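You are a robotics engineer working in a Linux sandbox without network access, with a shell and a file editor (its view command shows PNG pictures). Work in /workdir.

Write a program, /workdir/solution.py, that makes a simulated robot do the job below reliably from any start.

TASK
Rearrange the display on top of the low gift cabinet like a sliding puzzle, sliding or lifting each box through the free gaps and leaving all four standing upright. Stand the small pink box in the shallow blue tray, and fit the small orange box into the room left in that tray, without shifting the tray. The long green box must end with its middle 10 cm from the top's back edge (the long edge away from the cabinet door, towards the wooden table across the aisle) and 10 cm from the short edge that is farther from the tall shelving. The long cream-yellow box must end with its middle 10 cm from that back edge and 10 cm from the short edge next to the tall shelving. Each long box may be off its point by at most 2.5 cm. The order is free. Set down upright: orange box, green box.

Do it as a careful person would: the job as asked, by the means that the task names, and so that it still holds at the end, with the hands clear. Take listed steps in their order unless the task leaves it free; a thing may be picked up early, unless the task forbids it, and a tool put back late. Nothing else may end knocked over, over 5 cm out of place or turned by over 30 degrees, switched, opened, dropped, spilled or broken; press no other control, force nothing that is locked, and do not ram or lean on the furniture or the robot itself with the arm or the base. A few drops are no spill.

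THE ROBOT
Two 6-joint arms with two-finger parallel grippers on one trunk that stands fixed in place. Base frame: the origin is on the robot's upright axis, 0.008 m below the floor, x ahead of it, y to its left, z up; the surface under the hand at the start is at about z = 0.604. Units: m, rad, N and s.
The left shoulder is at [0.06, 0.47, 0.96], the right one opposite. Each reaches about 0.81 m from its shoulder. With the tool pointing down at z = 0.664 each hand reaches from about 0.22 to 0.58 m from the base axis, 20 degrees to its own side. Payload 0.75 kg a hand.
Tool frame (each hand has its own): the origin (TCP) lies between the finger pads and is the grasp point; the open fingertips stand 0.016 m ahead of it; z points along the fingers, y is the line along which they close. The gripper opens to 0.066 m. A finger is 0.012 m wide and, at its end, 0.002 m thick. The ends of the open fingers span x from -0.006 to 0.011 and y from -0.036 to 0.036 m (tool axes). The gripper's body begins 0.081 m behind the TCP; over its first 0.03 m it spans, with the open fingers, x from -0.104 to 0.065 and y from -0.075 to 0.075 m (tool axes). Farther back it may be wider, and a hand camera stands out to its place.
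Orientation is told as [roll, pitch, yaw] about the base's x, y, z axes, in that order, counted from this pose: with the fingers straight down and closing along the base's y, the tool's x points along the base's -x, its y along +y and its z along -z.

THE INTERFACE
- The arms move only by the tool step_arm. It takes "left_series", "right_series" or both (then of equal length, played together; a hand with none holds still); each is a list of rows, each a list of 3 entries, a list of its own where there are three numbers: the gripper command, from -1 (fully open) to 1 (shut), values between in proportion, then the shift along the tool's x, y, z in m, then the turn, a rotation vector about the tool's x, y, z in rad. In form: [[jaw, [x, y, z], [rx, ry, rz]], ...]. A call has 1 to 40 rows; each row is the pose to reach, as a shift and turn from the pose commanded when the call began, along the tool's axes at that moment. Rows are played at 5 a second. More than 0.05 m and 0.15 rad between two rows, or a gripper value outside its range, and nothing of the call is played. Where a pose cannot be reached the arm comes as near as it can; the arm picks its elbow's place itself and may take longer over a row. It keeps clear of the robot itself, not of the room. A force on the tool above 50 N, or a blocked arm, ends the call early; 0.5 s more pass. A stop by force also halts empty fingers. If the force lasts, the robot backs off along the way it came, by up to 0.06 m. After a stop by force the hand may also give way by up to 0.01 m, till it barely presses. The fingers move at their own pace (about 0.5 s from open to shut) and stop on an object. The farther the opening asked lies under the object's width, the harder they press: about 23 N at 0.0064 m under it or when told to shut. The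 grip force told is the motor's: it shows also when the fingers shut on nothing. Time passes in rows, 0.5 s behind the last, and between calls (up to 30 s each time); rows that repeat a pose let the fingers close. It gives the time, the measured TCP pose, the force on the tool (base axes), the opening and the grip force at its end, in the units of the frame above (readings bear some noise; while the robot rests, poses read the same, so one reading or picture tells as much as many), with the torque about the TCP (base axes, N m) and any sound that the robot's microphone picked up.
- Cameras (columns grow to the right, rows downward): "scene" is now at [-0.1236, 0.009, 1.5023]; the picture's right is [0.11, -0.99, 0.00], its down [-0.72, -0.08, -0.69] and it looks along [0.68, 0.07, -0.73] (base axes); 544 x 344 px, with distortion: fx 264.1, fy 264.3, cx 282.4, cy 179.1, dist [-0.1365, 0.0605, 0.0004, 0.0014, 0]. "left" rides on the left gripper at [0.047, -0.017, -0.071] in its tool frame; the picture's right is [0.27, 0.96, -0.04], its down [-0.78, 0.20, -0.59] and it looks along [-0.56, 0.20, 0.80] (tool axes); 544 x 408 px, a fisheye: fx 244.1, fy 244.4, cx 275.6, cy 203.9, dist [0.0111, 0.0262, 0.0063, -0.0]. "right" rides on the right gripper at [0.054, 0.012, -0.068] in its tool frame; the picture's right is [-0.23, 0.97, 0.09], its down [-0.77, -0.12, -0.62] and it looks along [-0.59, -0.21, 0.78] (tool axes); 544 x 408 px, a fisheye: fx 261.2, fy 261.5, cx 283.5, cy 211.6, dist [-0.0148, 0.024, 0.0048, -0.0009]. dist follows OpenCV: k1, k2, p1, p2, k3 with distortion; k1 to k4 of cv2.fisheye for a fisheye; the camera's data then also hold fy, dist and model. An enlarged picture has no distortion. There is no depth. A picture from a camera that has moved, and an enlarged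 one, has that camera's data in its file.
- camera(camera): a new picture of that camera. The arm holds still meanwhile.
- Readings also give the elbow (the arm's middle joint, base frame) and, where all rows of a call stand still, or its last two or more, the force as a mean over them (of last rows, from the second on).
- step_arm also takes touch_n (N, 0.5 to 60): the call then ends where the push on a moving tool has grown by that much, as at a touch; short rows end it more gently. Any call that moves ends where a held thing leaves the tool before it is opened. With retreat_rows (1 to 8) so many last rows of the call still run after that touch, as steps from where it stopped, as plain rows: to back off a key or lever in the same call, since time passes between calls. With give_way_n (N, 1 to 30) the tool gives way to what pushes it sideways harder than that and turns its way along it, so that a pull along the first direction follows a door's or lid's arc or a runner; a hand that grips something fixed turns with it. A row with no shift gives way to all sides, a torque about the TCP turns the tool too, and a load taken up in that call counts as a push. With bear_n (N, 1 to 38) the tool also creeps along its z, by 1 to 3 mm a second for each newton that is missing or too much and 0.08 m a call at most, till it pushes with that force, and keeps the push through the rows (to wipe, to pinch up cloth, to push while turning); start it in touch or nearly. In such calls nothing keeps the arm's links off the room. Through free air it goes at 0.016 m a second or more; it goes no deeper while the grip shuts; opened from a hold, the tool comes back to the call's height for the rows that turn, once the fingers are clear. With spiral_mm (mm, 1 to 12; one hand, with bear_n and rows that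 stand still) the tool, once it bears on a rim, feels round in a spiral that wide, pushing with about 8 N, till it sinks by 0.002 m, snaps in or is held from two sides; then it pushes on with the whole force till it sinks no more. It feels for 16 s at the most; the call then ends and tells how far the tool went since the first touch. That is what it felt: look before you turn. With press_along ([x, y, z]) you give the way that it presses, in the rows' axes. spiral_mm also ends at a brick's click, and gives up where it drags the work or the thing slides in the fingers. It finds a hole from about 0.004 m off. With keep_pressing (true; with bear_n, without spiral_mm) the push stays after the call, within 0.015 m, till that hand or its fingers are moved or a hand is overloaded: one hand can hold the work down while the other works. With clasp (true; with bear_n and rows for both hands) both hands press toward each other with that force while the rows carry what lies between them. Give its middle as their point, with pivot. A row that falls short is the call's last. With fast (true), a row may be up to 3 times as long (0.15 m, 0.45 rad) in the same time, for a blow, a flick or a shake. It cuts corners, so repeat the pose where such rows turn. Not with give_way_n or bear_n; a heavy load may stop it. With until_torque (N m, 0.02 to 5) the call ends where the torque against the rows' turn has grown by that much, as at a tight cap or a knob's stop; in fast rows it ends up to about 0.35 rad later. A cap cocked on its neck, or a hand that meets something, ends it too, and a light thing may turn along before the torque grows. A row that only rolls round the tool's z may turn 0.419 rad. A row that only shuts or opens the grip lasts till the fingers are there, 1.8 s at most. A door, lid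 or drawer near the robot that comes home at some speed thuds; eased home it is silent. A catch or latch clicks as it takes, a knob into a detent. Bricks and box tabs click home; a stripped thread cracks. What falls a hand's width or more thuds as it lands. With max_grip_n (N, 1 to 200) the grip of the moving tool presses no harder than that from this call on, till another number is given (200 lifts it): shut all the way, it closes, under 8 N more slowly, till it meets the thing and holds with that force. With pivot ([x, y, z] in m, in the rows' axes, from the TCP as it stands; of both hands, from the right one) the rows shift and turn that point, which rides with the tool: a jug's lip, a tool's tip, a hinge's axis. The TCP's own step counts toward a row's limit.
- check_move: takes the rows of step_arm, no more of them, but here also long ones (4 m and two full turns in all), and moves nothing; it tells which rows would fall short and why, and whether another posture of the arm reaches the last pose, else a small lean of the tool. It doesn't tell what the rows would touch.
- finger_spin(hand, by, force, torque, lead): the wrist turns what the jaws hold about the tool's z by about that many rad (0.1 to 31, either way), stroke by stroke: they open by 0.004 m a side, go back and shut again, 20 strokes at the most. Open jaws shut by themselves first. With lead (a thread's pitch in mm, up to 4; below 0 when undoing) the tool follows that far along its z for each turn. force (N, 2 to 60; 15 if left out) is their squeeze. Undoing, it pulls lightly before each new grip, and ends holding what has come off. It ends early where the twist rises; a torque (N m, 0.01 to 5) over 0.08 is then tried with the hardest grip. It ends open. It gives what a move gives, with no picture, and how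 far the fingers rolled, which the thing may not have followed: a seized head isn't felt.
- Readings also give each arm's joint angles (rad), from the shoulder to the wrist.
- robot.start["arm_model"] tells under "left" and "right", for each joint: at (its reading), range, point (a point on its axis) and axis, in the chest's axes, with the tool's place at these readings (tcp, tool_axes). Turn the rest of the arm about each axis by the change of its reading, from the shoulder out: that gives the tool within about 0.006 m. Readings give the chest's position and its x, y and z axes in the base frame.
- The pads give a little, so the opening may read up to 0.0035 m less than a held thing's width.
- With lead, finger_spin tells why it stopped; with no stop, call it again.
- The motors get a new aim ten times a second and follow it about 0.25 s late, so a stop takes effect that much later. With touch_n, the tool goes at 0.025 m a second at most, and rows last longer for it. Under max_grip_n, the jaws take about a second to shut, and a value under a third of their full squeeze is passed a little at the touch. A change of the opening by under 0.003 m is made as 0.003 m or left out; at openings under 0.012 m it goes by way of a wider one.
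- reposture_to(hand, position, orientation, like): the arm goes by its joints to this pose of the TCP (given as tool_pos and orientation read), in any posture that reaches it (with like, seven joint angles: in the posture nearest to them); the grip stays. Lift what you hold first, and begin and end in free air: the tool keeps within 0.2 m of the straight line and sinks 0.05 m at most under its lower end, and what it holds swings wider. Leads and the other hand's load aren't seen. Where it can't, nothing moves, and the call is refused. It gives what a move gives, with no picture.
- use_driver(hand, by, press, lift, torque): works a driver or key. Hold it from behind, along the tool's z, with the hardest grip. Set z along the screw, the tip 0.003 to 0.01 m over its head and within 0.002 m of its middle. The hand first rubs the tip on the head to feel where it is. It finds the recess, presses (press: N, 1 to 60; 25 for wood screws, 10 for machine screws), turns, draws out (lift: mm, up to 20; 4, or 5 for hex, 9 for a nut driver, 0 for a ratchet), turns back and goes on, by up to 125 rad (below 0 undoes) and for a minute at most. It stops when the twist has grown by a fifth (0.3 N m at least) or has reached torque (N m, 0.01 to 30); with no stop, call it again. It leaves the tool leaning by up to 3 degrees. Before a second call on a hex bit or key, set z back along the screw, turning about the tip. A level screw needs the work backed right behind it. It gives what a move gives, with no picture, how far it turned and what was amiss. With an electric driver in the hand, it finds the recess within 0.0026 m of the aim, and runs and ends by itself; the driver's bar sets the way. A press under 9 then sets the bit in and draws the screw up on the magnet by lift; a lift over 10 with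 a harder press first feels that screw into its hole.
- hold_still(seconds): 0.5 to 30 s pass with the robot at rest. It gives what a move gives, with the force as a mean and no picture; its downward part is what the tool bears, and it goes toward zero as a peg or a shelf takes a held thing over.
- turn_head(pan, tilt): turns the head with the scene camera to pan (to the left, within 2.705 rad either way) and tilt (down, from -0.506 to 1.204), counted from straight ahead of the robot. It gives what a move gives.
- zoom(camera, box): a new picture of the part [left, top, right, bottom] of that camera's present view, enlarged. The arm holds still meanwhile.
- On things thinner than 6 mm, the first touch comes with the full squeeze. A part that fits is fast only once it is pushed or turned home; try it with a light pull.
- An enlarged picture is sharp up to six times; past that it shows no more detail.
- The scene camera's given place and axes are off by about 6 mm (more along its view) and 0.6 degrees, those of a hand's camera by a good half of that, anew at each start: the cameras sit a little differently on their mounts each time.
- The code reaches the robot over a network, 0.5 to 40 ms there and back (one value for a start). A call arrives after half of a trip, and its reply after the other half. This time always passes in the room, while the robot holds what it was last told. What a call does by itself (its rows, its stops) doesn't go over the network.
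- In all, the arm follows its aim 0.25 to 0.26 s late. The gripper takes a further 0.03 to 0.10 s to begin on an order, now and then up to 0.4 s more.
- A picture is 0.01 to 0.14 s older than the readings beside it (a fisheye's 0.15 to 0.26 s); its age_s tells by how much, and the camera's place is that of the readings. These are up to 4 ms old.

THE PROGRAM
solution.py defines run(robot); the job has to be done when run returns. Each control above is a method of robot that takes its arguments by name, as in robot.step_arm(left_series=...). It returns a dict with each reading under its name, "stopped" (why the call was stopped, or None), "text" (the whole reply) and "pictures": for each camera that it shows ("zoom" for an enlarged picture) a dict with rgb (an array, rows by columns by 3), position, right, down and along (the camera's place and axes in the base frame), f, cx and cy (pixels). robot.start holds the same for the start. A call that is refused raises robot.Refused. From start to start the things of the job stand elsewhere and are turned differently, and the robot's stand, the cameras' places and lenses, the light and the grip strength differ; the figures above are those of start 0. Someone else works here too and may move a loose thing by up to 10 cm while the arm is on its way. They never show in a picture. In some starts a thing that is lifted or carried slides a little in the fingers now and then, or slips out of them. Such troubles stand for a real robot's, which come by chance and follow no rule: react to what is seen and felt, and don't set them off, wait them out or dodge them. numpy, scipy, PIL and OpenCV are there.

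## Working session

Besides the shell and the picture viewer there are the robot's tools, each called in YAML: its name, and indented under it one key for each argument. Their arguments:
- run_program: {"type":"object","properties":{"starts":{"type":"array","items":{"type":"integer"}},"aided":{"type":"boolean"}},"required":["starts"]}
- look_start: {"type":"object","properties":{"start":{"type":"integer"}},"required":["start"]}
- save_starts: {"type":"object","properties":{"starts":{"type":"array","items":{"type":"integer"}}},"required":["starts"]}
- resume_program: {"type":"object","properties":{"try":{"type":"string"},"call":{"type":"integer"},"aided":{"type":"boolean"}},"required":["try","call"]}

Start 0 reads:
time: 0.0
left_tool_pos: [0.4567, 0.3741, 0.87]
left_orientation: [0.006, 0.019, 0.0]
left_force: [-1.1, -0.8, 0.1]
left_ft_torque: [-0.02, 0.02, -0.01]
left_finger_gap: 0.066
left_grasp_force: 0.0
left_joint angles: [0.237, 0.335, 0.0, 1.775, -0.002, 1.052, 0.236]
left_elbow: [0.211, 0.434, 1.2241]
right_tool_pos: [0.399, -0.1221, 0.862]
right_orientation: [-0.007, 0.009, 0.001]
right_force: [0.8, 0.3, 1.1]
right_ft_torque: [-0.05, 0.04, 0.01]
right_finger_gap: 0.066
right_grasp_force: 0.0
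right_joint angles: [0.798, 0.572, 0.0, 1.405, 0.003, 1.176, 0.794]
right_elbow: [0.2082, -0.318, 1.1797]
chest position: [0.0, 0.0001, 0.9601]
chest axes: [[1.0, -0.0003, 0.0], [0.0003, 1.0, 0.0], [0.0, 0.0, 1.0]]
head pan, tilt: [0.106, 0.815]
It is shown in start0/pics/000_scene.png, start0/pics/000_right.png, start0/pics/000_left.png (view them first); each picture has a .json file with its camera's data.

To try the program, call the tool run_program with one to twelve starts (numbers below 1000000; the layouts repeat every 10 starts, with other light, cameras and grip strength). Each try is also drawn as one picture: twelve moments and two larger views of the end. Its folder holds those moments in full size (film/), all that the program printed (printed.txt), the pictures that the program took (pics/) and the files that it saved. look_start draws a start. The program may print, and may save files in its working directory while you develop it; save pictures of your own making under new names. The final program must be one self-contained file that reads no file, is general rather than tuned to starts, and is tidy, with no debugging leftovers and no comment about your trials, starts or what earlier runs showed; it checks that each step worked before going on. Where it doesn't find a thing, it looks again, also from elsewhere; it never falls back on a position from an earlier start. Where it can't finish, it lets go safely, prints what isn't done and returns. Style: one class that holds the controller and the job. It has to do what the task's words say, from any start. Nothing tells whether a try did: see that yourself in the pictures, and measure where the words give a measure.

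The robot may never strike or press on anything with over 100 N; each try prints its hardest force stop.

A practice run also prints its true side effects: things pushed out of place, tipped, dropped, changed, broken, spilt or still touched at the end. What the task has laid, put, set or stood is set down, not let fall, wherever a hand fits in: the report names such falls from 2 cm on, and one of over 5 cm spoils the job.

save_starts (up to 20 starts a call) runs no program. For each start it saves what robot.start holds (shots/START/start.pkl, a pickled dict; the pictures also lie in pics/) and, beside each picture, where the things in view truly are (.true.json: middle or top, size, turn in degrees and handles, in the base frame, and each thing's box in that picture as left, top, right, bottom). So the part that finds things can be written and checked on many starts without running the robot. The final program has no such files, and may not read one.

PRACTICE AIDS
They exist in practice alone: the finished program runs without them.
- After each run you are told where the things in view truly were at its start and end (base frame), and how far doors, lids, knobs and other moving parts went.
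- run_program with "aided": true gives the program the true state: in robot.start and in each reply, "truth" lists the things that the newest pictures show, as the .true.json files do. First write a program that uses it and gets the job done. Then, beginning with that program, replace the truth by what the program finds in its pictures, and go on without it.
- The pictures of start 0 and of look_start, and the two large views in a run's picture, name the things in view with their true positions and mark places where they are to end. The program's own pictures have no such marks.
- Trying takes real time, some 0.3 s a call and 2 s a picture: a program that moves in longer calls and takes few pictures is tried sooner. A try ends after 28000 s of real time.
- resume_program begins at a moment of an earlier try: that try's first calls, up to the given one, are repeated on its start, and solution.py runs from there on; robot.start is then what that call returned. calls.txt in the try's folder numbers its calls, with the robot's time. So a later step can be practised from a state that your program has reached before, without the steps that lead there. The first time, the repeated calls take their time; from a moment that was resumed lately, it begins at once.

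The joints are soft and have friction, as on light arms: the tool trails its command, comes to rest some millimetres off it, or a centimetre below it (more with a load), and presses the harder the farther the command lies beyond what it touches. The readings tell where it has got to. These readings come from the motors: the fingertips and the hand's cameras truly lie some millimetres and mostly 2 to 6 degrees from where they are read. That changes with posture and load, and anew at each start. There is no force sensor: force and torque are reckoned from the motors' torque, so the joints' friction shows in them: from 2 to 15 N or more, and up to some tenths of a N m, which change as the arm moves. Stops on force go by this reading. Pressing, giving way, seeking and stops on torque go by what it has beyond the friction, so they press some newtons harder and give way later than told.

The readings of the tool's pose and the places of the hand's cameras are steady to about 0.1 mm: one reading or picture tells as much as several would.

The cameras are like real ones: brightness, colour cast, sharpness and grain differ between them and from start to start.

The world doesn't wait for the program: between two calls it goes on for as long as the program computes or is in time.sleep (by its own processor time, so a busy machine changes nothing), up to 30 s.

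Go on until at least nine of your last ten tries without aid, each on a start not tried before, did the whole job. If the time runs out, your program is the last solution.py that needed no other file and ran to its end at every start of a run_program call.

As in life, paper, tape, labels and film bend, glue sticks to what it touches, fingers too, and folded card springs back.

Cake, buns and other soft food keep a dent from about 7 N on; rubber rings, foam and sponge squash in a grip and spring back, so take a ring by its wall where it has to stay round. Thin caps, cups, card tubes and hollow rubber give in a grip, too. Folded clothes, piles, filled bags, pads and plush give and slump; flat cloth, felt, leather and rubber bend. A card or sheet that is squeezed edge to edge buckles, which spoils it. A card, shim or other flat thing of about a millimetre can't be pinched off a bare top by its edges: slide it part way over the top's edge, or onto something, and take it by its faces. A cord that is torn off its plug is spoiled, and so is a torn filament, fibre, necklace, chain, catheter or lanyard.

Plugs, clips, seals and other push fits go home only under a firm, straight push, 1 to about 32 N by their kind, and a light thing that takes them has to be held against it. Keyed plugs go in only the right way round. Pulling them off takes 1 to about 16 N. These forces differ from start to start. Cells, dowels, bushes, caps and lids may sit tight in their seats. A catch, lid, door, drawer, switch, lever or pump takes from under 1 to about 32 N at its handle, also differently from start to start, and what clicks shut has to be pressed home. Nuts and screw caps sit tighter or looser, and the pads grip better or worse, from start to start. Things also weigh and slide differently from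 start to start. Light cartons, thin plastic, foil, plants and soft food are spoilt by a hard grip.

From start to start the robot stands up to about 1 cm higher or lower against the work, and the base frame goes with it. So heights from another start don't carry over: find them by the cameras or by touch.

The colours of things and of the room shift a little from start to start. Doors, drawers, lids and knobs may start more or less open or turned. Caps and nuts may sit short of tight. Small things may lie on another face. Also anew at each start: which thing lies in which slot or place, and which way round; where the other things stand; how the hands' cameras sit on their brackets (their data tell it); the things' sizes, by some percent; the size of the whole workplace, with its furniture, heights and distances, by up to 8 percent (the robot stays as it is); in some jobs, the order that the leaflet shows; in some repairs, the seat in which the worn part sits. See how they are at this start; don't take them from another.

```bash
cd /workdir; ls -laR . | head -50; for f in start0/pics/*.json; do echo $f; cat $f; echo; done; nproc; free -g; python3 -c "import cv2,scipy,numpy,sys;print(cv2.__version__,scipy.__version__,numpy.__version__,sys.version)"; pip list 2>/dev/null
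```

```text
.:
total 16
drwxr-xr-x  4 agent agent 4096 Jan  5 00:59 .
drwxr-xr-x 22 root  root  4096 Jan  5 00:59 ..
drwxr-xr-x  2 agent agent 4096 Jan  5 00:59 pics
drwxr-xr-x  3 agent agent 4096 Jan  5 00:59 start0

./pics:
total 8
drwxr-xr-x 2 agent agent 4096 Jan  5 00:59 .
drwxr-xr-x 4 agent agent 4096 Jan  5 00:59 ..

./start0:
total 12
drwxr-xr-x 3 agent agent 4096 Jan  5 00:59 .
drwxr-xr-x 4 agent agent 4096 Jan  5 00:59 ..
drwxr-xr-x 2 agent agent 4096 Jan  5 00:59 pics

./start0/pics:
total 908
drwxr-xr-x 2 agent agent   4096 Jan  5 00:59 .
drwxr-xr-x 3 agent agent   4096 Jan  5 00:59 ..
-rw-r--r-- 1 agent agent    270 Jan  1  1970 000_left.json
-rw-r--r-- 1 agent agent 279431 Jan  1  1970 000_left.png
-rw-r--r-- 1 agent agent    275 Jan  1  1970 000_right.json
-rw-r--r-- 1 agent agent 308289 Jan  1  1970 000_right.png
-rw-r--r-- 1 agent agent    275 Jan  1  1970 000_scene.json
-rw-r--r-- 1 agent agent 311998 Jan  1  1970 000_scene.png
start0/pics/000_left.json
{"position": [0.4118, 0.3556, 0.9422], "right": [-0.2743, 0.9603, 0.0514], "down": [0.7916, 0.1952, 0.5791], "along": [0.546, 0.1995, -0.8137], "f": 244.1, "cx": 275.6, "cy": 203.9, "fy": 244.4, "dist": [0.0111, 0.0262, 0.0063, -0.0], "model": "fisheye", "age_s": 0.216}
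start0/pics/000_right.json
{"position": [0.3462, -0.1097, 0.929], "right": [0.2246, 0.9691, -0.1016], "down": [0.7791, -0.116, 0.6161], "along": [0.5853, -0.2175, -0.7812], "f": 261.2, "cx": 283.5, "cy": 211.6, "fy": 261.5, "dist": [-0.0148, 0.024, 0.0048, -0.0009], "model": "fisheye", "age_s": 0.183}
start0/pics/000_scene.json
{"position": [-0.1236, 0.009, 1.5023], "right": [0.1057, -0.9944, 0.0], "down": [-0.7242, -0.077, -0.6853], "along": [0.6814, 0.0724, -0.7283], "f": 264.1, "cx": 282.4, "cy": 179.1, "fy": 264.3, "dist": [-0.1365, 0.0605, 0.0004, 0.0014, 0], "model": "radial", "age_s": 0.131}
2
               total        used        free      shared  buff/cache   available
Mem:               3           0           3           0           0           3
Swap:              0           0           0
4.12.0 1.16.1 2.3.5 3.13.15 (main, Aug  5 2026, 12:25:43) [GCC 15.3.0]
```

View /workdir/start0/pics/000_scene.png

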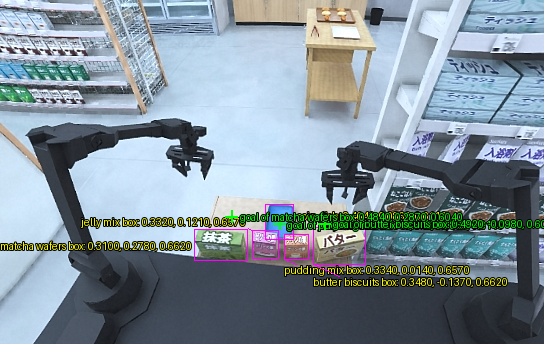

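View /workdir/start0/pics/000_right.png

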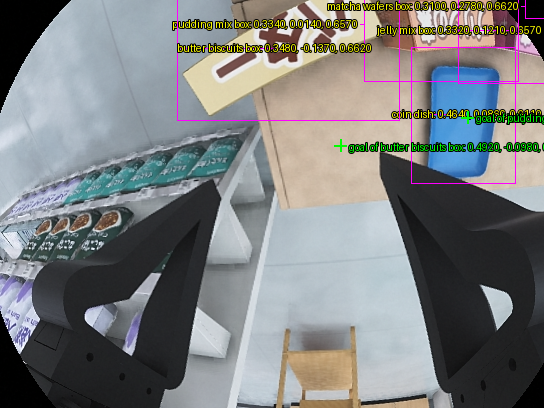

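View /workdir/start0/pics/000_left.png

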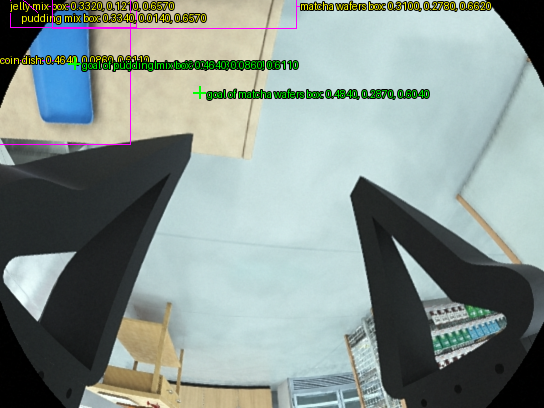

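save_starts:
  starts: [0,1,2,3,4,5,6,7,8,9,10,11,12,13,14,15,16,17,18,19]

```text
shots/0: start.pkl, pics/000_scene.true.json, pics/000_right.true.json, pics/000_left.true.json
shots/1: start.pkl, pics/000_scene.true.json, pics/000_right.true.json, pics/000_left.true.json
shots/2: start.pkl, pics/000_scene.true.json, pics/000_right.true.json, pics/000_left.true.json
shots/3: start.pkl, pics/000_scene.true.json, pics/000_right.true.json, pics/000_left.true.json
shots/4: start.pkl, pics/000_scene.true.json, pics/000_right.true.json, pics/000_left.true.json
shots/5: start.pkl, pics/000_scene.true.json, pics/000_right.true.json, pics/000_left.true.json
shots/6: start.pkl, pics/000_scene.true.json, pics/000_right.true.json, pics/000_left.true.json
shots/7: start.pkl, pics/000_scene.true.json, pics/000_right.true.json, pics/000_left.true.json
shots/8: start.pkl, pics/000_scene.true.json, pics/000_right.true.json, pics/000_left.true.json
shots/9: start.pkl, pics/000_scene.true.json, pics/000_right.true.json, pics/000_left.true.json
shots/10: start.pkl, pics/000_scene.true.json, pics/000_right.true.json, pics/000_left.true.json
shots/11: start.pkl, pics/000_scene.true.json, pics/000_right.true.json, pics/000_left.true.json
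shots/12: start.pkl, pics/000_scene.true.json, pics/000_right.true.json, pics/000_left.true.json
shots/13: start.pkl, pics/000_scene.true.json, pics/000_right.true.json, pics/000_left.true.json
shots/14: start.pkl, pics/000_scene.true.json, pics/000_right.true.json, pics/000_left.true.json
shots/15: start.pkl, pics/000_scene.true.json, pics/000_right.true.json, pics/000_left.true.json
shots/16: start.pkl, pics/000_scene.true.json, pics/000_right.true.json, pics/000_left.true.json
shots/17: start.pkl, pics/000_scene.true.json, pics/000_right.true.json, pics/000_left.true.json
shots/18: start.pkl, pics/000_scene.true.json, pics/000_right.true.json, pics/000_left.true.json
shots/19: start.pkl, pics/000_scene.true.json, pics/000_right.true.json, pics/000_left.true.json
```

```bash
cd /workdir; ls shots/0 shots/0/pics; cat shots/0/pics/000_scene.true.json; echo; python3 -c "
import pickle
d=pickle.load(open('shots/0/start.pkl','rb'))
for k,v in d.items():
    if k=='pictures':
        for c,p in v.items(): print(c,{a:(b if a!='rgb' else b.shape) for a,b in p.items()})
    else: print(k,':',v)
"
```

```text
shots/0:
pics
start.pkl

shots/0/pics:
000_left.json
000_left.png
000_left.true.json
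000_right.json
000_right.png
000_right.true.json
000_scene.json
000_scene.png
000_scene.true.json
{"time_s": 0.0, "things": [{"name": "jelly mix box", "centre": [0.332, 0.121, 0.657], "size": [0.082, 0.043, 0.106], "yaw": -93.0, "tilt": 0, "foot_top_z": [0.604, 0.71], "box": [252, 230, 278, 258]}, {"name": "coin dish", "centre": [0.464, 0.086, 0.611], "size": [0.164, 0.106, 0.013], "yaw": -179.0, "tilt": 0, "foot_top_z": [0.604, 0.618], "box": [265, 204, 293, 239]}, {"name": "pudding mix box", "centre": [0.334, 0.014, 0.657], "size": [0.082, 0.043, 0.106], "yaw": -83.0, "tilt": 0, "foot_top_z": [0.604, 0.71], "box": [284, 234, 308, 259]}, {"name": "butter biscuits box", "centre": [0.348, -0.137, 0.662], "size": [0.164, 0.048, 0.115], "yaw": -72.0, "tilt": 0, "foot_top_z": [0.604, 0.72], "box": [313, 227, 365, 264]}, {"name": "gift cabinet top", "top": [0.43, 0.094, 0.604], "size": [0.539, 0.27], "yaw": -89.0}, {"name": "matcha wafers box", "centre": [0.31, 0.278, 0.662], "size": [0.164, 0.048, 0.115], "yaw": -89.0, "tilt": 0, "foot_top_z": [0.604, 0.72], "box": [194, 229, 247, 260]}]}
stopped : None
text : time: 0.0
left_tool_pos: [0.4567, 0.3741, 0.87]
left_orientation: [0.006, 0.019, 0.0]
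left_force: [-1.1, -0.8, 0.1]
left_ft_torque: [-0.02, 0.02, -0.01]
left_finger_gap: 0.066
left_grasp_force: 0.0
left_joint angles: [0.237, 0.335, 0.0, 1.775, -0.002, 1.052, 0.236]
left_elbow: [0.211, 0.434, 1.2241]
right_tool_pos: [0.399, -0.1221, 0.862]
right_orientation: [-0.007, 0.009, 0.001]
right_force: [0.8, 0.3, 1.1]
right_ft_torque: [-0.05, 0.04, 0.01]
right_finger_gap: 0.066
right_grasp_force: 0.0
right_joint angles: [0.798, 0.572, 0.0, 1.405, 0.003, 1.176, 0.794]
right_elbow: [0.2082, -0.318, 1.1797]
chest position: [0.0, 0.0001, 0.9601]
chest axes: [[1.0, -0.0003, 0.0], [0.0003, 1.0, 0.0], [0.0, 0.0, 1.0]]
head pan, tilt: [0.106, 0.815]
time : 0.0
left_tool_pos : [0.4567, 0.3741, 0.87]
left_orientation : [0.006, 0.019, 0.0]
left_force : [-1.1, -0.8, 0.1]
left_ft_torque : [-0.02, 0.02, -0.01]
left_finger_gap : 0.066
left_grasp_force : 0.0
left_joint angles : [0.237, 0.335, 0.0, 1.775, -0.002, 1.052, 0.236]
left_elbow : [0.211, 0.434, 1.2241]
right_tool_pos : [0.399, -0.1221, 0.862]
right_orientation : [-0.007, 0.009, 0.001]
right_force : [0.8, 0.3, 1.1]
right_ft_torque : [-0.05, 0.04, 0.01]
right_finger_gap : 0.066
right_grasp_force : 0.0
right_joint angles : [0.798, 0.572, 0.0, 1.405, 0.003, 1.176, 0.794]
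right_elbow : [0.2082, -0.318, 1.1797]
chest position : [0.0, 0.0001, 0.9601]
chest axes : [[1.0, -0.0003, 0.0], [0.0003, 1.0, 0.0], [0.0, 0.0, 1.0]]
head pan, tilt : [0.106, 0.815]
scene {'position': array([-0.1236,  0.009 ,  1.5023]), 'right': array([ 0.1057, -0.9944,  0.    ]), 'down': array([-0.7242, -0.077 , -0.6853]), 'along': array([ 0.6814,  0.0724, -0.7283]), 'f': 264.1, 'cx': 282.4, 'cy': 179.1, 'fy': 264.3, 'dist': array([-0.1365,  0.0605,  0.0004,  0.0014,  0.    ]), 'model': 'radial', 'age_s': 0.131, 'rgb': (344, 544, 3)}
right {'position': array([ 0.3462, -0.1097,  0.929 ]), 'right': array([ 0.2246,  0.9691, -0.1016]), 'down': array([ 0.7791, -0.116 ,  0.6161]), 'along': array([ 0.5853, -0.2175, -0.7812]), 'f': 261.2, 'cx': 283.5, 'cy': 211.6, 'fy': 261.5, 'dist': array([-0.0148,  0.024 ,  0.0048, -0.0009]), 'model': 'fisheye', 'age_s': 0.183, 'rgb': (408, 544, 3)}
left {'position': array([0.4118, 0.3556, 0.9422]), 'right': array([-0.2743,  0.9603,  0.0514]), 'down': array([0.7916, 0.1952, 0.5791]), 'along': array([ 0.546 ,  0.1995, -0.8137]), 'f': 244.1, 'cx': 275.6, 'cy': 203.9, 'fy': 244.4, 'dist': array([ 0.0111,  0.0262,  0.0063, -0.    ]), 'model': 'fisheye', 'age_s': 0.216, 'rgb': (408, 544, 3)}
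arm_model : {'left': {'at': [0.23719, 0.33475, 0.0, 1.77552, -0.00087, 1.05174, 0.23614], 'range': [[-3.05433, 3.05433], [-1.81514, 1.22173], [0.0, 0.0], [0.03491, 3.10669], [-3.05433, 3.05433], [-1.8326, 2.19911], [-3.05433, 3.05433]], 'point': [[0.06, 0.47, -0.0481], [0.06, 0.47, 0.0], [0.06, 0.47, 0.0], [0.2105, 0.4336, 0.2638], [0.3773, 0.3933, 0.1611], [0.4607, 0.3732, 0.1097], [0.4586, 0.3738, 0.005]], 'axis': [[0.0, 0.0, -1.0], [0.2349, 0.972, 0.0], [0.0, 0.0, 0.0], [0.2349, 0.972, 0.0], [-0.834, 0.2015, 0.5136], [0.2353, 0.9719, 0.0008], [0.0196, -0.0056, 0.9998]], 'slides': [False, False, False, False, False, False, False], 'tcp': [0.4568, 0.3743, -0.09], 'tool_axes': [[-0.9998, 0.0005, 0.0188], [0.0006, 1.0, 0.0055], [-0.0188, 0.0056, -0.9998]]}, 'right': {'at': [0.79779, 0.57177, 0.0, 1.40447, 0.00262, 1.17705, 0.7936], 'range': [[-3.05433, 3.05433], [-1.81514, 1.22173], [0.0, 0.0], [0.03491, 3.10669], [-3.05433, 3.05433], [-1.8326, 2.19911], [-3.05433, 3.05433]], 'point': [[0.06, -0.47, -0.048], [0.06, -0.47, 0.0], [0.06, -0.47, 0.0], [0.2083, -0.318, 0.2201], [0.3367, -0.1864, 0.1412], [0.4009, -0.1206, 0.1018], [0.3998, -0.1213, -0.003]], 'axis': [[0.0, 0.0, 1.0], [-0.7158, 0.6983, 0.0], [0.0, 0.0, 0.0], [-0.7158, 0.6983, 0.0], [0.6417, 0.6578, -0.3944], [-0.715, 0.6991, 0.0025], [-0.0099, -0.0067, -0.9999]], 'slides': [False, False, False, False, False, False, False], 'tcp': [0.3989, -0.122, -0.098], 'tool_axes': [[-1.0, -0.0023, 0.0092], [-0.0023, 1.0, -0.0066], [-0.0091, -0.0067, -0.9999]]}}
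```

```bash
cd /workdir; python3 -c "
from PIL import Image
W=Image.new('RGB',(544*3,344*4))
for i in range(12):
    W.paste(Image.open(f'shots/{i}/pics/000_scene.png'),(544*(i%3),344*(i//3)))
W.save('pics/all.png')
"
```

```text
(no output)
```

View /workdir/pics/all.png

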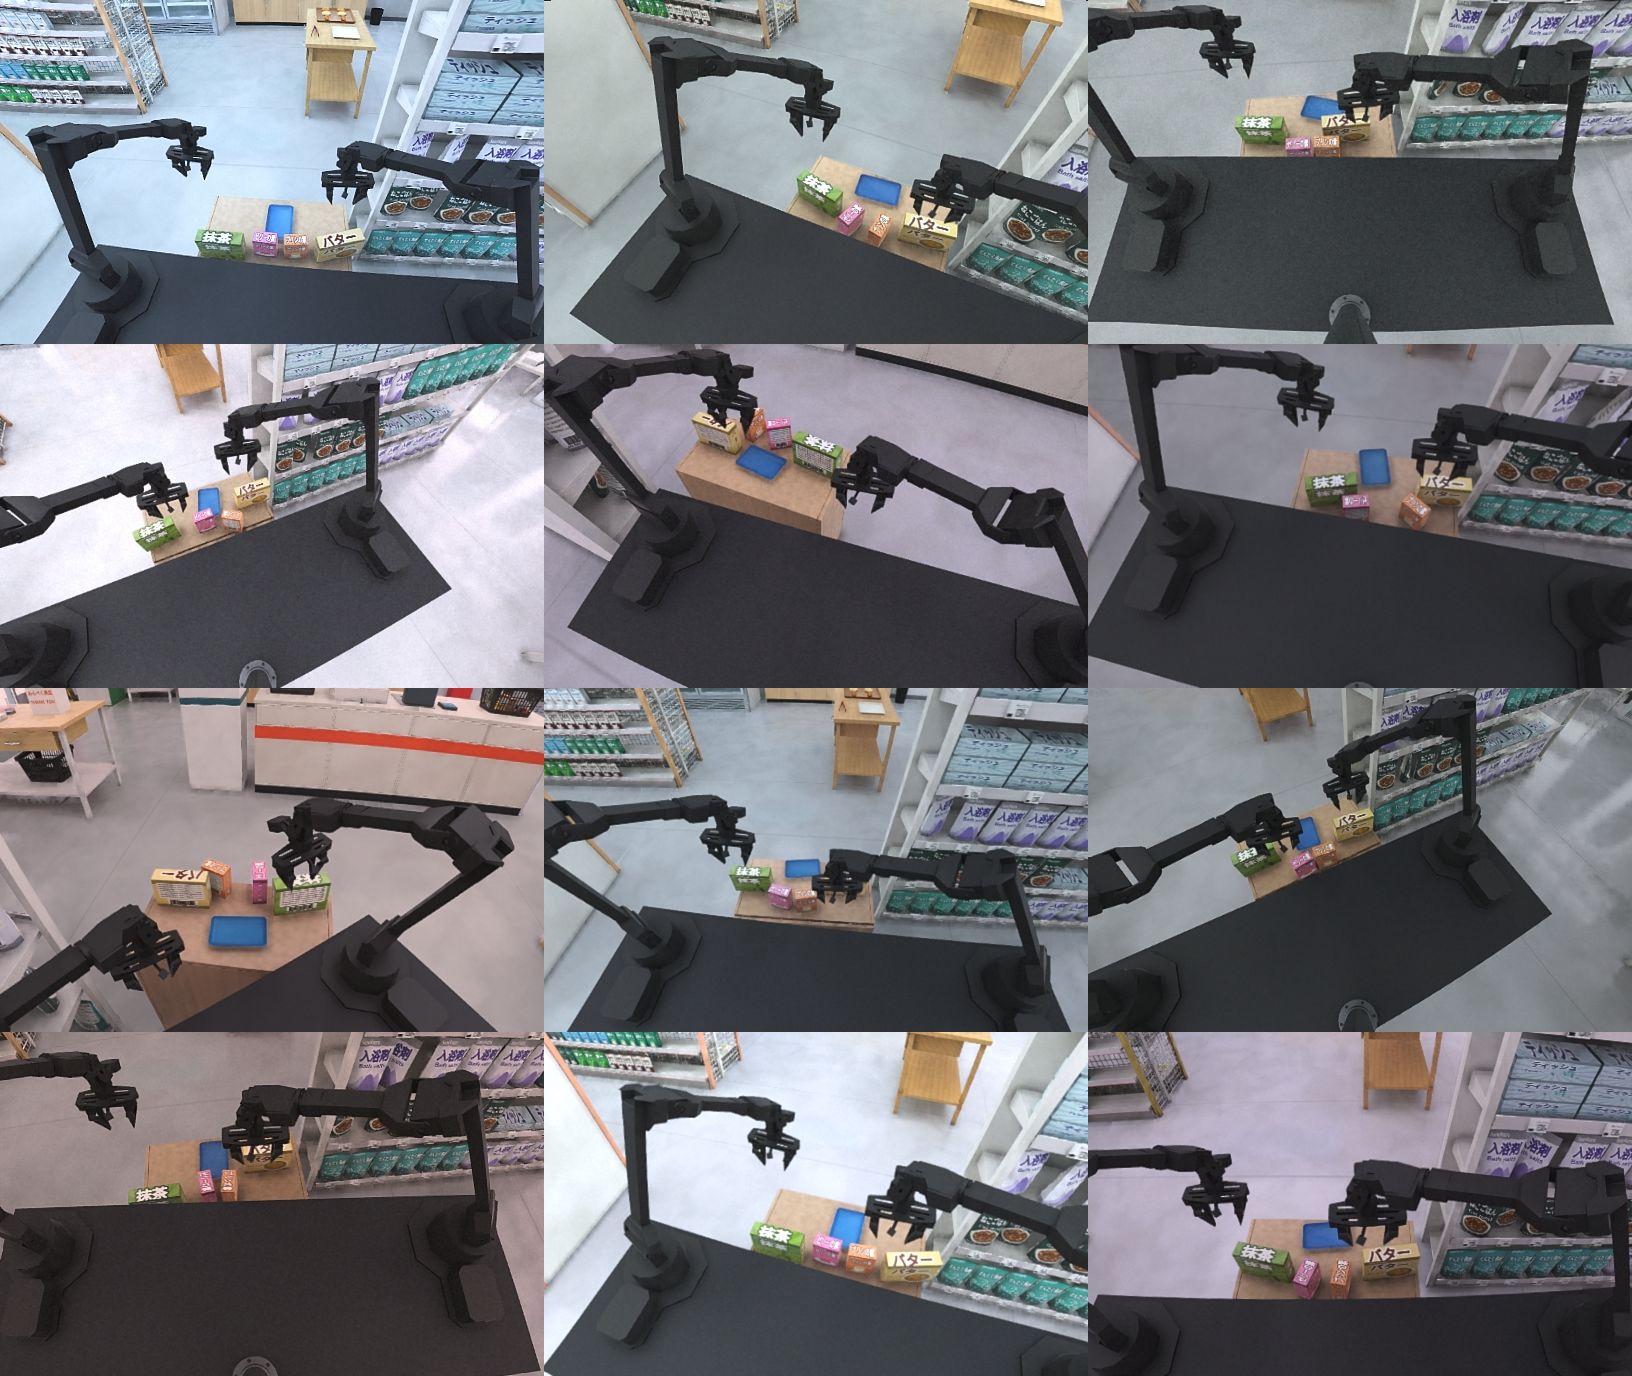

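```bash
cd /workdir; cat > lay.py <<'E'
import json,pickle,sys,numpy as np,glob
def truth(i):
    T={}
    for c in ('scene','left','right'):
        for t in json.load(open(f'shots/{i}/pics/000_{c}.true.json'))['things']: T[t['name']]=t
    return T
if __name__=='__main__':
  for i in map(int,sys.argv[1:]):
    d=pickle.load(open(f'shots/{i}/start.pkl','rb'))
    T=truth(i)
    top=T['gift cabinet top']
    print(i,'top',top['top'],top['size'],top['yaw'],'L',d['left_tool_pos'],'R',d['right_tool_pos'],d['head pan, tilt'])
    a=np.radians(top['yaw']);R=np.array([[np.cos(a),np.sin(a)],[-np.sin(a),np.cos(a)]])
    for n,t in sorted(T.items()):
        if 'centre' in t:
            print('    %-20s'%n,t['centre'],t['size'],t['yaw'],t['tilt'],'rel',(R@(np.array(t['centre'][:2])-top['top'][:2])).round(3),(t['yaw']-top['yaw']+180)%360-180)
        elif n!='gift cabinet top': print('   ',t)
E
python3 lay.py $(seq 0 19)
```

```text
0 top [0.43, 0.094, 0.604] [0.539, 0.27] -89.0 L [0.4567, 0.3741, 0.87] R [0.399, -0.1221, 0.862] [0.106, 0.815]
    butter biscuits box  [0.348, -0.137, 0.662] [0.164, 0.048, 0.115] -72.0 0 rel [ 0.23  -0.086] 17.0
    coin dish            [0.464, 0.086, 0.611] [0.164, 0.106, 0.013] -179.0 0 rel [0.009 0.034] -90.0
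    jelly mix box        [0.332, 0.121, 0.657] [0.082, 0.043, 0.106] -93.0 0 rel [-0.029 -0.098] -4.0
    matcha wafers box    [0.31, 0.278, 0.662] [0.164, 0.048, 0.115] -89.0 0 rel [-0.186 -0.117] 0.0
    pudding mix box      [0.334, 0.014, 0.657] [0.082, 0.043, 0.106] -83.0 0 rel [ 0.078 -0.097] 6.0
1 top [0.433, 0.094, 0.578] [0.525, 0.263] -92.0 L [0.4291, 0.3134, 0.8655] R [0.3421, -0.0806, 0.7995] [0.414, 0.951]
    butter biscuits box  [0.378, -0.093, 0.634] [0.159, 0.047, 0.113] -84.0 0 rel [ 0.189 -0.048] 8.0
    coin dish            [0.51, 0.101, 0.584] [0.159, 0.103, 0.013] 94.0 0 rel [-0.01   0.077] -174.0
    jelly mix box        [0.328, 0.144, 0.629] [0.08, 0.042, 0.103] -21.0 0 rel [-0.046 -0.107] 71.0
    matcha wafers box    [0.381, 0.278, 0.634] [0.159, 0.047, 0.113] -103.0 0 rel [-0.182 -0.058] -11.0
    pudding mix box      [0.326, 0.048, 0.629] [0.08, 0.042, 0.103] -11.0 0 rel [ 0.05  -0.105] 81.0
2 top [0.427, 0.129, 0.59] [0.54, 0.27] -86.0 L [0.4524, 0.351, 0.8549] R [0.2844, -0.0488, 0.8628] [0.005, 1.187]
    butter biscuits box  [0.382, 0.018, 0.648] [0.164, 0.048, 0.116] -83.0 0 rel [ 0.108 -0.053] 3.0
    coin dish            [0.5, 0.107, 0.597] [0.164, 0.106, 0.014] 76.0 0 rel [0.027 0.071] 162.0
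    jelly mix box        [0.295, 0.174, 0.643] [0.082, 0.043, 0.106] -86.0 0 rel [-0.054 -0.129] 0.0
    matcha wafers box    [0.374, 0.314, 0.648] [0.164, 0.048, 0.116] -92.0 0 rel [-0.188 -0.04 ] -6.0
    pudding mix box      [0.302, 0.08, 0.643] [0.082, 0.043, 0.106] -89.0 0 rel [ 0.04  -0.128] -3.0
3 top [0.472, -0.033, 0.578] [0.523, 0.261] -90.0 L [0.3443, 0.0792, 0.8378] R [0.3986, -0.1885, 0.8736] [-0.417, 1.031]
    butter biscuits box  [0.44, -0.254, 0.634] [0.159, 0.047, 0.112] -91.0 0 rel [ 0.221 -0.032] -1.0
    coin dish            [0.511, -0.061, 0.584] [0.159, 0.103, 0.013] 165.0 0 rel [0.028 0.039] -105.0
    jelly mix box        [0.393, -0.013, 0.629] [0.079, 0.042, 0.103] -89.0 0 rel [-0.02  -0.079] 1.0
    matcha wafers box    [0.409, 0.185, 0.634] [0.159, 0.047, 0.112] -84.0 0 rel [-0.218 -0.063] 6.0
    pudding mix box      [0.346, -0.124, 0.629] [0.079, 0.042, 0.103] 56.0 0 rel [ 0.091 -0.126] 146.0
4 top [0.514, 0.454, 0.638] [0.579, 0.289] 86.0 L [0.3839, 0.4315, 0.9296] R [0.2836, 0.0505, 0.8438] [0.323, 1.028]
    butter biscuits box  [0.543, 0.649, 0.7] [0.176, 0.052, 0.124] 82.0 0 rel [ 0.197 -0.015] -4.0
    coin dish            [0.497, 0.449, 0.645] [0.176, 0.114, 0.014] 78.0 0 rel [-0.006  0.017] -8.0
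    jelly mix box        [0.614, 0.416, 0.695] [0.088, 0.047, 0.114] 118.0 0 rel [-0.031 -0.102] 32.0
    matcha wafers box    [0.545, 0.242, 0.7] [0.176, 0.052, 0.124] 78.0 0 rel [-0.209 -0.046] -8.0
    pudding mix box      [0.638, 0.537, 0.695] [0.088, 0.047, 0.114] -16.0 0 rel [ 0.091 -0.118] -102.0
5 top [0.422, 0.067, 0.595] [0.53, 0.265] -86.0 L [0.4562, 0.2878, 0.8311] R [0.3398, -0.096, 0.8469] [0.199, 1.1]
    butter biscuits box  [0.42, -0.149, 0.652] [0.161, 0.047, 0.113] -85.0 0 rel [ 0.215 -0.017] 1.0
    coin dish            [0.508, 0.089, 0.602] [0.161, 0.104, 0.013] -165.0 0 rel [-0.016  0.087] -79.0
    jelly mix box        [0.304, 0.114, 0.647] [0.08, 0.043, 0.104] 105.0 0 rel [-0.055 -0.114] -169.0
    matcha wafers box    [0.355, 0.203, 0.652] [0.161, 0.047, 0.113] -72.0 0 rel [-0.14  -0.057] 14.0
    pudding mix box      [0.325, -0.068, 0.647] [0.08, 0.043, 0.104] -124.0 0 rel [ 0.128 -0.106] -38.0
6 top [0.478, -0.356, 0.654] [0.597, 0.298] 51.0 L [0.2834, -0.0509, 0.8615] R [0.292, -0.4414, 0.9526] [-0.564, 0.712]
    butter biscuits box  [0.645, -0.245, 0.718] [0.181, 0.053, 0.128] 54.0 0 rel [ 0.191 -0.06 ] 3.0
    coin dish            [0.43, -0.337, 0.661] [0.181, 0.117, 0.015] -123.0 0 rel [-0.015  0.049] -174.0
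    jelly mix box        [0.538, -0.484, 0.713] [0.091, 0.048, 0.117] -29.0 0 rel [-0.062 -0.127] -80.0
    matcha wafers box    [0.418, -0.567, 0.718] [0.181, 0.053, 0.128] 68.0 0 rel [-0.202 -0.086] 17.0
    pudding mix box      [0.632, -0.369, 0.713] [0.091, 0.048, 0.117] 29.0 0 rel [ 0.087 -0.128] -22.0
7 top [0.472, 0.12, 0.6] [0.546, 0.273] -87.0 L [0.3207, 0.3138, 0.931] R [0.2886, -0.0076, 0.8226] [0.117, 0.883]
    butter biscuits box  [0.472, -0.048, 0.659] [0.166, 0.049, 0.117] -86.0 0 rel [ 0.168 -0.009] 1.0
    coin dish            [0.57, 0.153, 0.607] [0.166, 0.107, 0.014] -79.0 0 rel [-0.028  0.1  ] 8.0
    jelly mix box        [0.376, 0.211, 0.654] [0.083, 0.044, 0.107] -102.0 0 rel [-0.096 -0.091] -15.0
    matcha wafers box    [0.446, 0.35, 0.659] [0.166, 0.049, 0.117] -87.0 0 rel [-0.231 -0.014] 0.0
    pudding mix box      [0.373, 0.108, 0.654] [0.083, 0.044, 0.107] -74.0 0 rel [ 0.007 -0.099] 13.0
8 top [0.464, -0.088, 0.586] [0.53, 0.265] -89.0 L [0.2886, 0.0133, 0.8662] R [0.3884, -0.2573, 0.8225] [-0.469, 1.045]
    butter biscuits box  [0.41, -0.288, 0.643] [0.161, 0.047, 0.114] -95.0 0 rel [ 0.199 -0.057] -6.0
    coin dish            [0.498, -0.095, 0.593] [0.161, 0.104, 0.013] 173.0 0 rel [0.008 0.034] -98.0
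    jelly mix box        [0.327, -0.035, 0.638] [0.08, 0.043, 0.104] -82.0 0 rel [-0.055 -0.136] 7.0
    matcha wafers box    [0.44, 0.122, 0.643] [0.161, 0.047, 0.114] -88.0 0 rel [-0.21 -0.02] 1.0
    pudding mix box      [0.333, -0.127, 0.638] [0.08, 0.043, 0.104] -94.0 0 rel [ 0.037 -0.132] -5.0
9 top [0.427, 0.095, 0.572] [0.523, 0.262] -85.0 L [0.4082, 0.3435, 0.865] R [0.2877, -0.0215, 0.8508] [-0.049, 1.133]
    butter biscuits box  [0.444, -0.059, 0.628] [0.159, 0.047, 0.112] -84.0 0 rel [0.155 0.004] 1.0
    coin dish            [0.471, 0.126, 0.578] [0.159, 0.103, 0.013] 4.0 0 rel [-0.027  0.047] 89.0
    jelly mix box        [0.328, 0.136, 0.623] [0.079, 0.042, 0.103] -168.0 0 rel [-0.049 -0.095] -83.0
    matcha wafers box    [0.289, 0.291, 0.628] [0.159, 0.047, 0.112] -83.0 0 rel [-0.207 -0.12 ] 2.0
    pudding mix box      [0.327, 0.066, 0.623] [0.079, 0.042, 0.103] 177.0 0 rel [ 0.02  -0.102] -98.0
10 top [0.43, 0.094, 0.604] [0.539, 0.27] -89.0 L [0.4693, 0.3355, 0.8523] R [0.2867, -0.0401, 0.8942] [0.312, 0.922]
    butter biscuits box  [0.348, -0.137, 0.662] [0.164, 0.048, 0.115] -72.0 0 rel [ 0.23  -0.086] 17.0
    coin dish            [0.464, 0.086, 0.611] [0.164, 0.106, 0.013] -179.0 0 rel [0.009 0.034] -90.0
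    jelly mix box        [0.332, 0.122, 0.657] [0.082, 0.043, 0.106] -93.0 0 rel [-0.03  -0.097] -4.0
    matcha wafers box    [0.31, 0.278, 0.662] [0.164, 0.048, 0.115] -89.0 0 rel [-0.186 -0.117] 0.0
    pudding mix box      [0.334, 0.014, 0.657] [0.082, 0.043, 0.106] -83.0 0 rel [ 0.078 -0.097] 6.0
11 top [0.433, 0.094, 0.578] [0.525, 0.263] -92.0 L [0.3845, 0.3259, 0.8424] R [0.2878, -0.0266, 0.897] [-0.016, 0.901]
    butter biscuits box  [0.378, -0.093, 0.634] [0.159, 0.047, 0.113] -84.0 0 rel [ 0.189 -0.048] 8.0
    coin dish            [0.51, 0.101, 0.584] [0.159, 0.103, 0.013] 94.0 0 rel [-0.01   0.077] -174.0
    jelly mix box        [0.328, 0.144, 0.629] [0.08, 0.042, 0.103] -21.0 0 rel [-0.046 -0.107] 71.0
    matcha wafers box    [0.381, 0.278, 0.634] [0.159, 0.047, 0.113] -103.0 0 rel [-0.182 -0.058] -11.0
    pudding mix box      [0.326, 0.048, 0.629] [0.08, 0.042, 0.103] -11.0 0 rel [ 0.05  -0.105] 81.0
12 top [0.427, 0.129, 0.59] [0.54, 0.27] -86.0 L [0.3331, 0.292, 0.8205] R [0.2882, 0.0033, 0.8311] [0.346, 0.923]
    butter biscuits box  [0.382, 0.018, 0.648] [0.164, 0.048, 0.116] -83.0 0 rel [ 0.108 -0.053] 3.0
    coin dish            [0.5, 0.107, 0.597] [0.164, 0.106, 0.014] 76.0 0 rel [0.027 0.071] 162.0
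    jelly mix box        [0.295, 0.174, 0.643] [0.082, 0.043, 0.106] -86.0 0 rel [-0.054 -0.129] 0.0
    matcha wafers box    [0.374, 0.314, 0.648] [0.164, 0.048, 0.116] -92.0 0 rel [-0.188 -0.04 ] -6.0
    pudding mix box      [0.302, 0.08, 0.643] [0.082, 0.043, 0.106] -89.0 0 rel [ 0.04  -0.128] -3.0
13 top [0.472, -0.033, 0.578] [0.523, 0.261] -90.0 L [0.458, 0.1611, 0.8613] R [0.4374, -0.2958, 0.8567] [0.007, 0.857]
    bath salts pouch     [0.72, -0.556, 0.811] [0.131, 0.056, 0.205] -105.0 0 rel [0.523 0.248] -15.0
    butter biscuits box  [0.44, -0.254, 0.634] [0.159, 0.047, 0.112] -91.0 0 rel [ 0.221 -0.032] -1.0
    coin dish            [0.511, -0.061, 0.584] [0.159, 0.103, 0.013] 165.0 0 rel [0.028 0.039] -105.0
    jelly mix box        [0.393, -0.013, 0.629] [0.079, 0.042, 0.103] -89.0 0 rel [-0.02  -0.079] 1.0
    matcha wafers box    [0.409, 0.185, 0.634] [0.159, 0.047, 0.112] -84.0 0 rel [-0.218 -0.063] 6.0
    pudding mix box      [0.346, -0.124, 0.629] [0.079, 0.042, 0.103] 56.0 0 rel [ 0.091 -0.126] 146.0
    tissues box          [0.72, -0.605, 1.007] [0.219, 0.107, 0.056] -89.0 0 rel [0.572 0.248] 1.0
14 top [0.514, 0.454, 0.638] [0.579, 0.289] 86.0 L [0.359, 0.3908, 0.8812] R [0.2886, 0.0023, 0.8918] [0.564, 0.801]
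    butter biscuits box  [0.543, 0.649, 0.7] [0.176, 0.052, 0.124] 82.0 0 rel [ 0.197 -0.015] -4.0
    coin dish            [0.497, 0.449, 0.645] [0.176, 0.114, 0.014] 78.0 0 rel [-0.006  0.017] -8.0
    jelly mix box        [0.614, 0.416, 0.695] [0.088, 0.047, 0.114] 118.0 0 rel [-0.031 -0.102] 32.0
    matcha wafers box    [0.545, 0.242, 0.7] [0.176, 0.052, 0.124] 78.0 0 rel [-0.209 -0.046] -8.0
    pudding mix box      [0.638, 0.537, 0.695] [0.088, 0.047, 0.114] -16.0 0 rel [ 0.091 -0.118] -102.0
15 top [0.422, 0.067, 0.595] [0.53, 0.265] -86.0 L [0.453, 0.3537, 0.8165] R [0.2867, -0.0381, 0.8629] [0.309, 1.058]
    butter biscuits box  [0.42, -0.149, 0.652] [0.161, 0.047, 0.113] -85.0 0 rel [ 0.215 -0.017] 1.0
    coin dish            [0.508, 0.089, 0.602] [0.161, 0.104, 0.013] -165.0 0 rel [-0.016  0.087] -79.0
    jelly mix box        [0.304, 0.114, 0.647] [0.08, 0.043, 0.104] 105.0 0 rel [-0.055 -0.114] -169.0
    matcha wafers box    [0.355, 0.203, 0.652] [0.161, 0.047, 0.113] -72.0 0 rel [-0.14  -0.057] 14.0
    pudding mix box      [0.325, -0.068, 0.647] [0.08, 0.043, 0.104] -124.0 0 rel [ 0.128 -0.106] -38.0
16 top [0.478, -0.356, 0.654] [0.597, 0.298] 51.0 L [0.2889, -0.0005, 0.8977] R [0.4058, -0.4346, 0.9813] [-0.304, 0.766]
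    butter biscuits box  [0.645, -0.245, 0.718] [0.181, 0.053, 0.128] 54.0 0 rel [ 0.191 -0.06 ] 3.0
    coin dish            [0.43, -0.337, 0.661] [0.181, 0.117, 0.015] -123.0 0 rel [-0.015  0.049] -174.0
    jelly mix box        [0.538, -0.484, 0.713] [0.091, 0.048, 0.117] -29.0 0 rel [-0.062 -0.127] -80.0
    matcha wafers box    [0.418, -0.567, 0.718] [0.181, 0.053, 0.128] 68.0 0 rel [-0.202 -0.086] 17.0
    pudding mix box      [0.632, -0.369, 0.713] [0.091, 0.048, 0.117] 29.0 0 rel [ 0.087 -0.128] -22.0
17 top [0.472, 0.12, 0.6] [0.546, 0.273] -87.0 L [0.4303, 0.3851, 0.8942] R [0.2883, 0.0051, 0.8497] [0.358, 1.066]
    butter biscuits box  [0.472, -0.048, 0.659] [0.166, 0.049, 0.117] -86.0 0 rel [ 0.168 -0.009] 1.0
    coin dish            [0.57, 0.153, 0.607] [0.166, 0.107, 0.014] -79.0 0 rel [-0.028  0.1  ] 8.0
    jelly mix box        [0.376, 0.211, 0.654] [0.083, 0.044, 0.107] -102.0 0 rel [-0.096 -0.091] -15.0
    matcha wafers box    [0.446, 0.35, 0.659] [0.166, 0.049, 0.117] -87.0 0 rel [-0.231 -0.014] 0.0
    pudding mix box      [0.373, 0.108, 0.654] [0.083, 0.044, 0.107] -74.0 0 rel [ 0.007 -0.099] 13.0
18 top [0.464, -0.088, 0.586] [0.53, 0.265] -89.0 L [0.2875, 0.0266, 0.86] R [0.4587, -0.3055, 0.8579] [-0.351, 1.114]
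    bath salts pouch     [0.717, -0.614, 0.823] [0.132, 0.057, 0.208] -88.0 0 rel [0.53  0.244] 1.0
    butter biscuits box  [0.41, -0.288, 0.643] [0.161, 0.047, 0.114] -95.0 0 rel [ 0.199 -0.057] -6.0
    coin dish            [0.498, -0.095, 0.593] [0.161, 0.104, 0.013] 173.0 0 rel [0.008 0.034] -98.0
    jelly mix box        [0.327, -0.035, 0.638] [0.08, 0.043, 0.104] -82.0 0 rel [-0.055 -0.136] 7.0
    matcha wafers box    [0.44, 0.122, 0.643] [0.161, 0.047, 0.114] -88.0 0 rel [-0.21 -0.02] 1.0
    pudding mix box      [0.333, -0.127, 0.638] [0.08, 0.043, 0.104] -94.0 0 rel [ 0.037 -0.132] -5.0
19 top [0.427, 0.095, 0.572] [0.523, 0.262] -85.0 L [0.4043, 0.4005, 0.8425] R [0.288, 0.0011, 0.8083] [0.209, 0.953]
    butter biscuits box  [0.444, -0.059, 0.628] [0.159, 0.047, 0.112] -84.0 0 rel [0.155 0.004] 1.0
    coin dish            [0.471, 0.126, 0.578] [0.159, 0.103, 0.013] 4.0 0 rel [-0.027  0.047] 89.0
    jelly mix box        [0.328, 0.136, 0.623] [0.079, 0.042, 0.103] -168.0 0 rel [-0.049 -0.095] -83.0
    matcha wafers box    [0.289, 0.291, 0.628] [0.159, 0.047, 0.112] -83.0 0 rel [-0.207 -0.12 ] 2.0
    pudding mix box      [0.327, 0.066, 0.623] [0.079, 0.042, 0.103] 177.0 0 rel [ 0.02  -0.102] -98.0
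```

look_start:
  start: 6

```text
time: 0.0
left_tool_pos: [0.2834, -0.0509, 0.8615]
left_orientation: [0.014, 0.009, -0.002]
left_force: [0.6, -0.2, 0.0]
left_ft_torque: [0.02, 0.0, -0.01]
left_finger_gap: 0.0661
left_grasp_force: 0.1
left_joint angles: [1.164, 0.902, 0.0, 0.794, 0.003, 1.463, 1.162]
left_elbow: [0.1681, 0.22, 1.099]
right_tool_pos: [0.292, -0.4414, 0.9526]
right_orientation: [0.0, 0.007, 0.0]
right_force: [-0.3, 0.7, -0.4]
right_ft_torque: [0.02, 0.03, 0.0]
right_finger_gap: 0.0661
right_grasp_force: 0.0
right_joint angles: [0.122, -0.339, 0.0, 2.288, 0.002, 1.201, 0.12]
right_elbow: [0.0171, -0.4748, 1.2632]
chest position: [-0.0, -0.0, 0.96]
chest axes: [[1.0, 0.0, 0.0], [0.0, 1.0, 0.0], [0.0, 0.0, 1.0]]
head pan, tilt: [-0.564, 0.712]
pictures: runs/002_start6/pics/000_scene.png, runs/002_start6/pics/000_right.png, runs/002_start6/pics/000_left.png
```

```bash
cd /workdir; python3 -c "
from PIL import Image
W=Image.new('RGB',(544*3,344*2+0))
W.paste(Image.open('runs/002_start6/pics/000_scene.png').resize((1088,688),Image.LANCZOS),(0,0))
W.paste(Image.open('runs/002_start6/pics/000_right.png'),(1088,0))
W.save('pics/a.png')
"
```

```text
(no output)
```

View /workdir/pics/a.png

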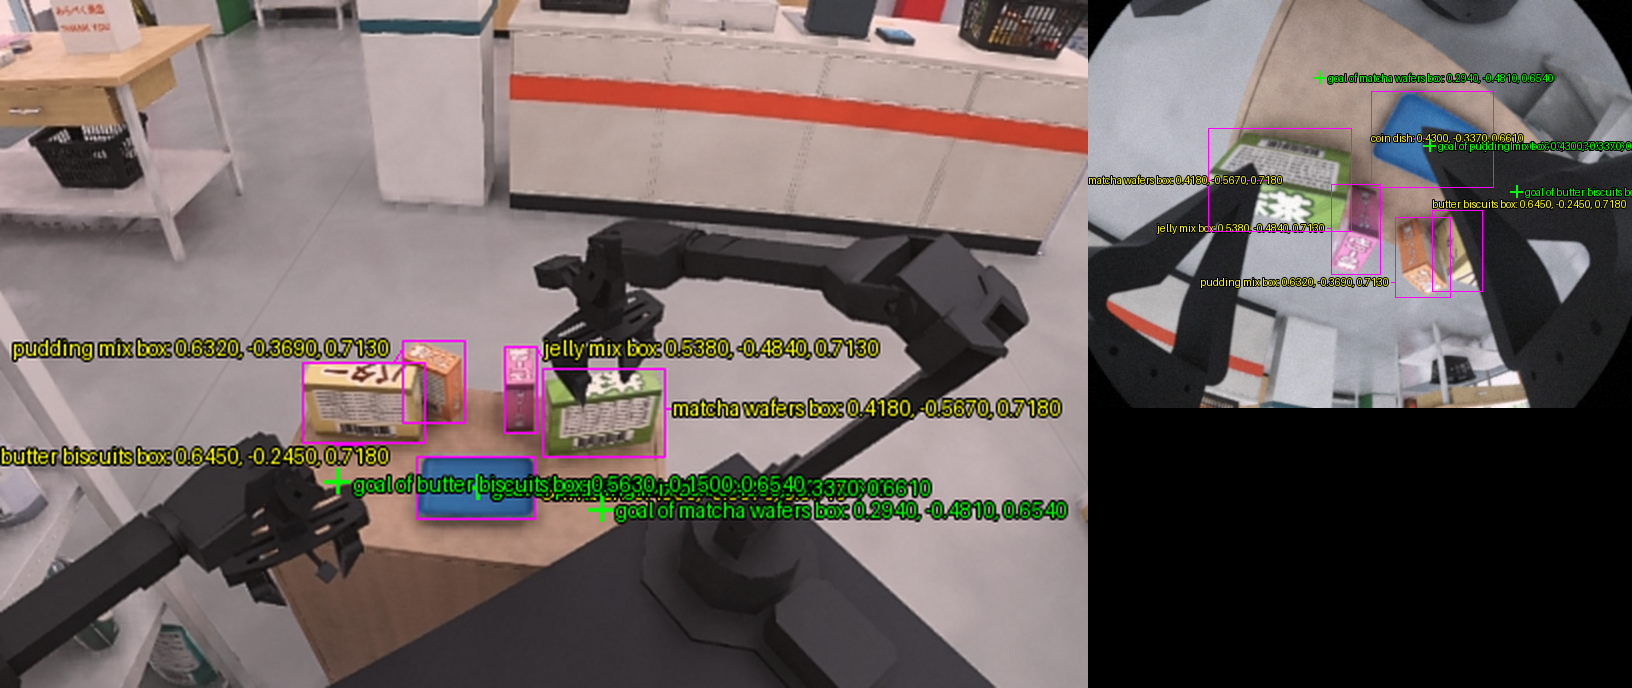

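```bash
cd /workdir; cat > solution.py <<'E'
import numpy as np, pickle, time
from scipy.spatial.transform import Rotation as Rot
DOWN=np.diag([-1.,1,-1])
def run(robot):
    log=[robot.start]
    st={'r':robot.start}
    def call(name,**k):
        t=time.time()
        r=getattr(robot,name)(**k)
        print(name,{a:b for a,b in k.items() if 'series' not in a},list(r.get('pictures',{}).keys()),round(time.time()-t,2),r.get('time'),r['stopped'])
        r['call']=(name,k)
        log.append(r)
        if 'left_tool_pos' in r: st['r']=r
        return r
    def pose(h):
        r=st['r']
        return np.array(r[h+'_tool_pos']),Rot.from_euler('xyz',r[h+'_orientation']).as_matrix()@DOWN
    def move(h,p,yaw=0,pitch=0,jaw=-1):
        p0,R0=pose(h)
        R=Rot.from_euler('xyz',[0,pitch,yaw]).as_matrix()@DOWN
        d=R0.T@(np.array(p)-p0); w=Rot.from_matrix(R0.T@R).as_rotvec()
        n=int(max(np.linalg.norm(d)/0.03,np.linalg.norm(w)/0.12))+1
        rows=[[jaw,list(d*(i+1)/n),list(w*(i+1)/n)] for i in range(n)]
        r=call('step_arm',**{h+'_series':rows})
        print('   want',p,yaw,pitch,'got',r[h+'_tool_pos'],r[h+'_orientation'],r[h+'_force'])
        return r
    r=move('left',[0.35,0.5,0.92]); print(r['text'])
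    move('right',[0.35,-0.35,0.92])
    r=call('turn_head',pan=0.17,tilt=1.0); print(r['text'])
    r=call('camera',camera='scene'); print(r['text'])
    r=call('zoom',camera='scene',box=[185,120,380,240]); print(r['text']); print({k:(v if k!='rgb' else v.shape) for k,v in r['pictures']['zoom'].items()})
    r=call('zoom',camera='scene',box=[240,140,330,230]);print({k:(v if k!='rgb' else v.shape) for k,v in r['pictures']['zoom'].items()})
    for p,yaw,pitch in [([0.3,0.15,0.9],0,0.3),([0.33,0.2,0.85],-0.8,0),([0.31,0.278,0.80],-1.55,0),([0.31,0.278,0.76],-1.55,0),([0.332,0.121,0.76],-1.62,0),([0.46,0.086,0.80],-1.57,0),([0.484,0.287,0.80],-1.57,0)]:
        move('left',p,yaw,pitch)
        r=call('camera',camera='left')
        call('zoom',camera='scene',box=[185,100,380,240])
    r=call('zoom',camera='left',box=[100,50,444,308]); print({k:(v if k!='rgb' else v.shape) for k,v in r['pictures']['zoom'].items()})
    r=call('check_move',left_series=[[-1,[0,0.1,0],[0,0,0]],[-1,[0,0.3,0],[0,0,0]]]); print(r)
    pickle.dump(log,open('log.pkl','wb'))
E
```

```text
(no output)
```

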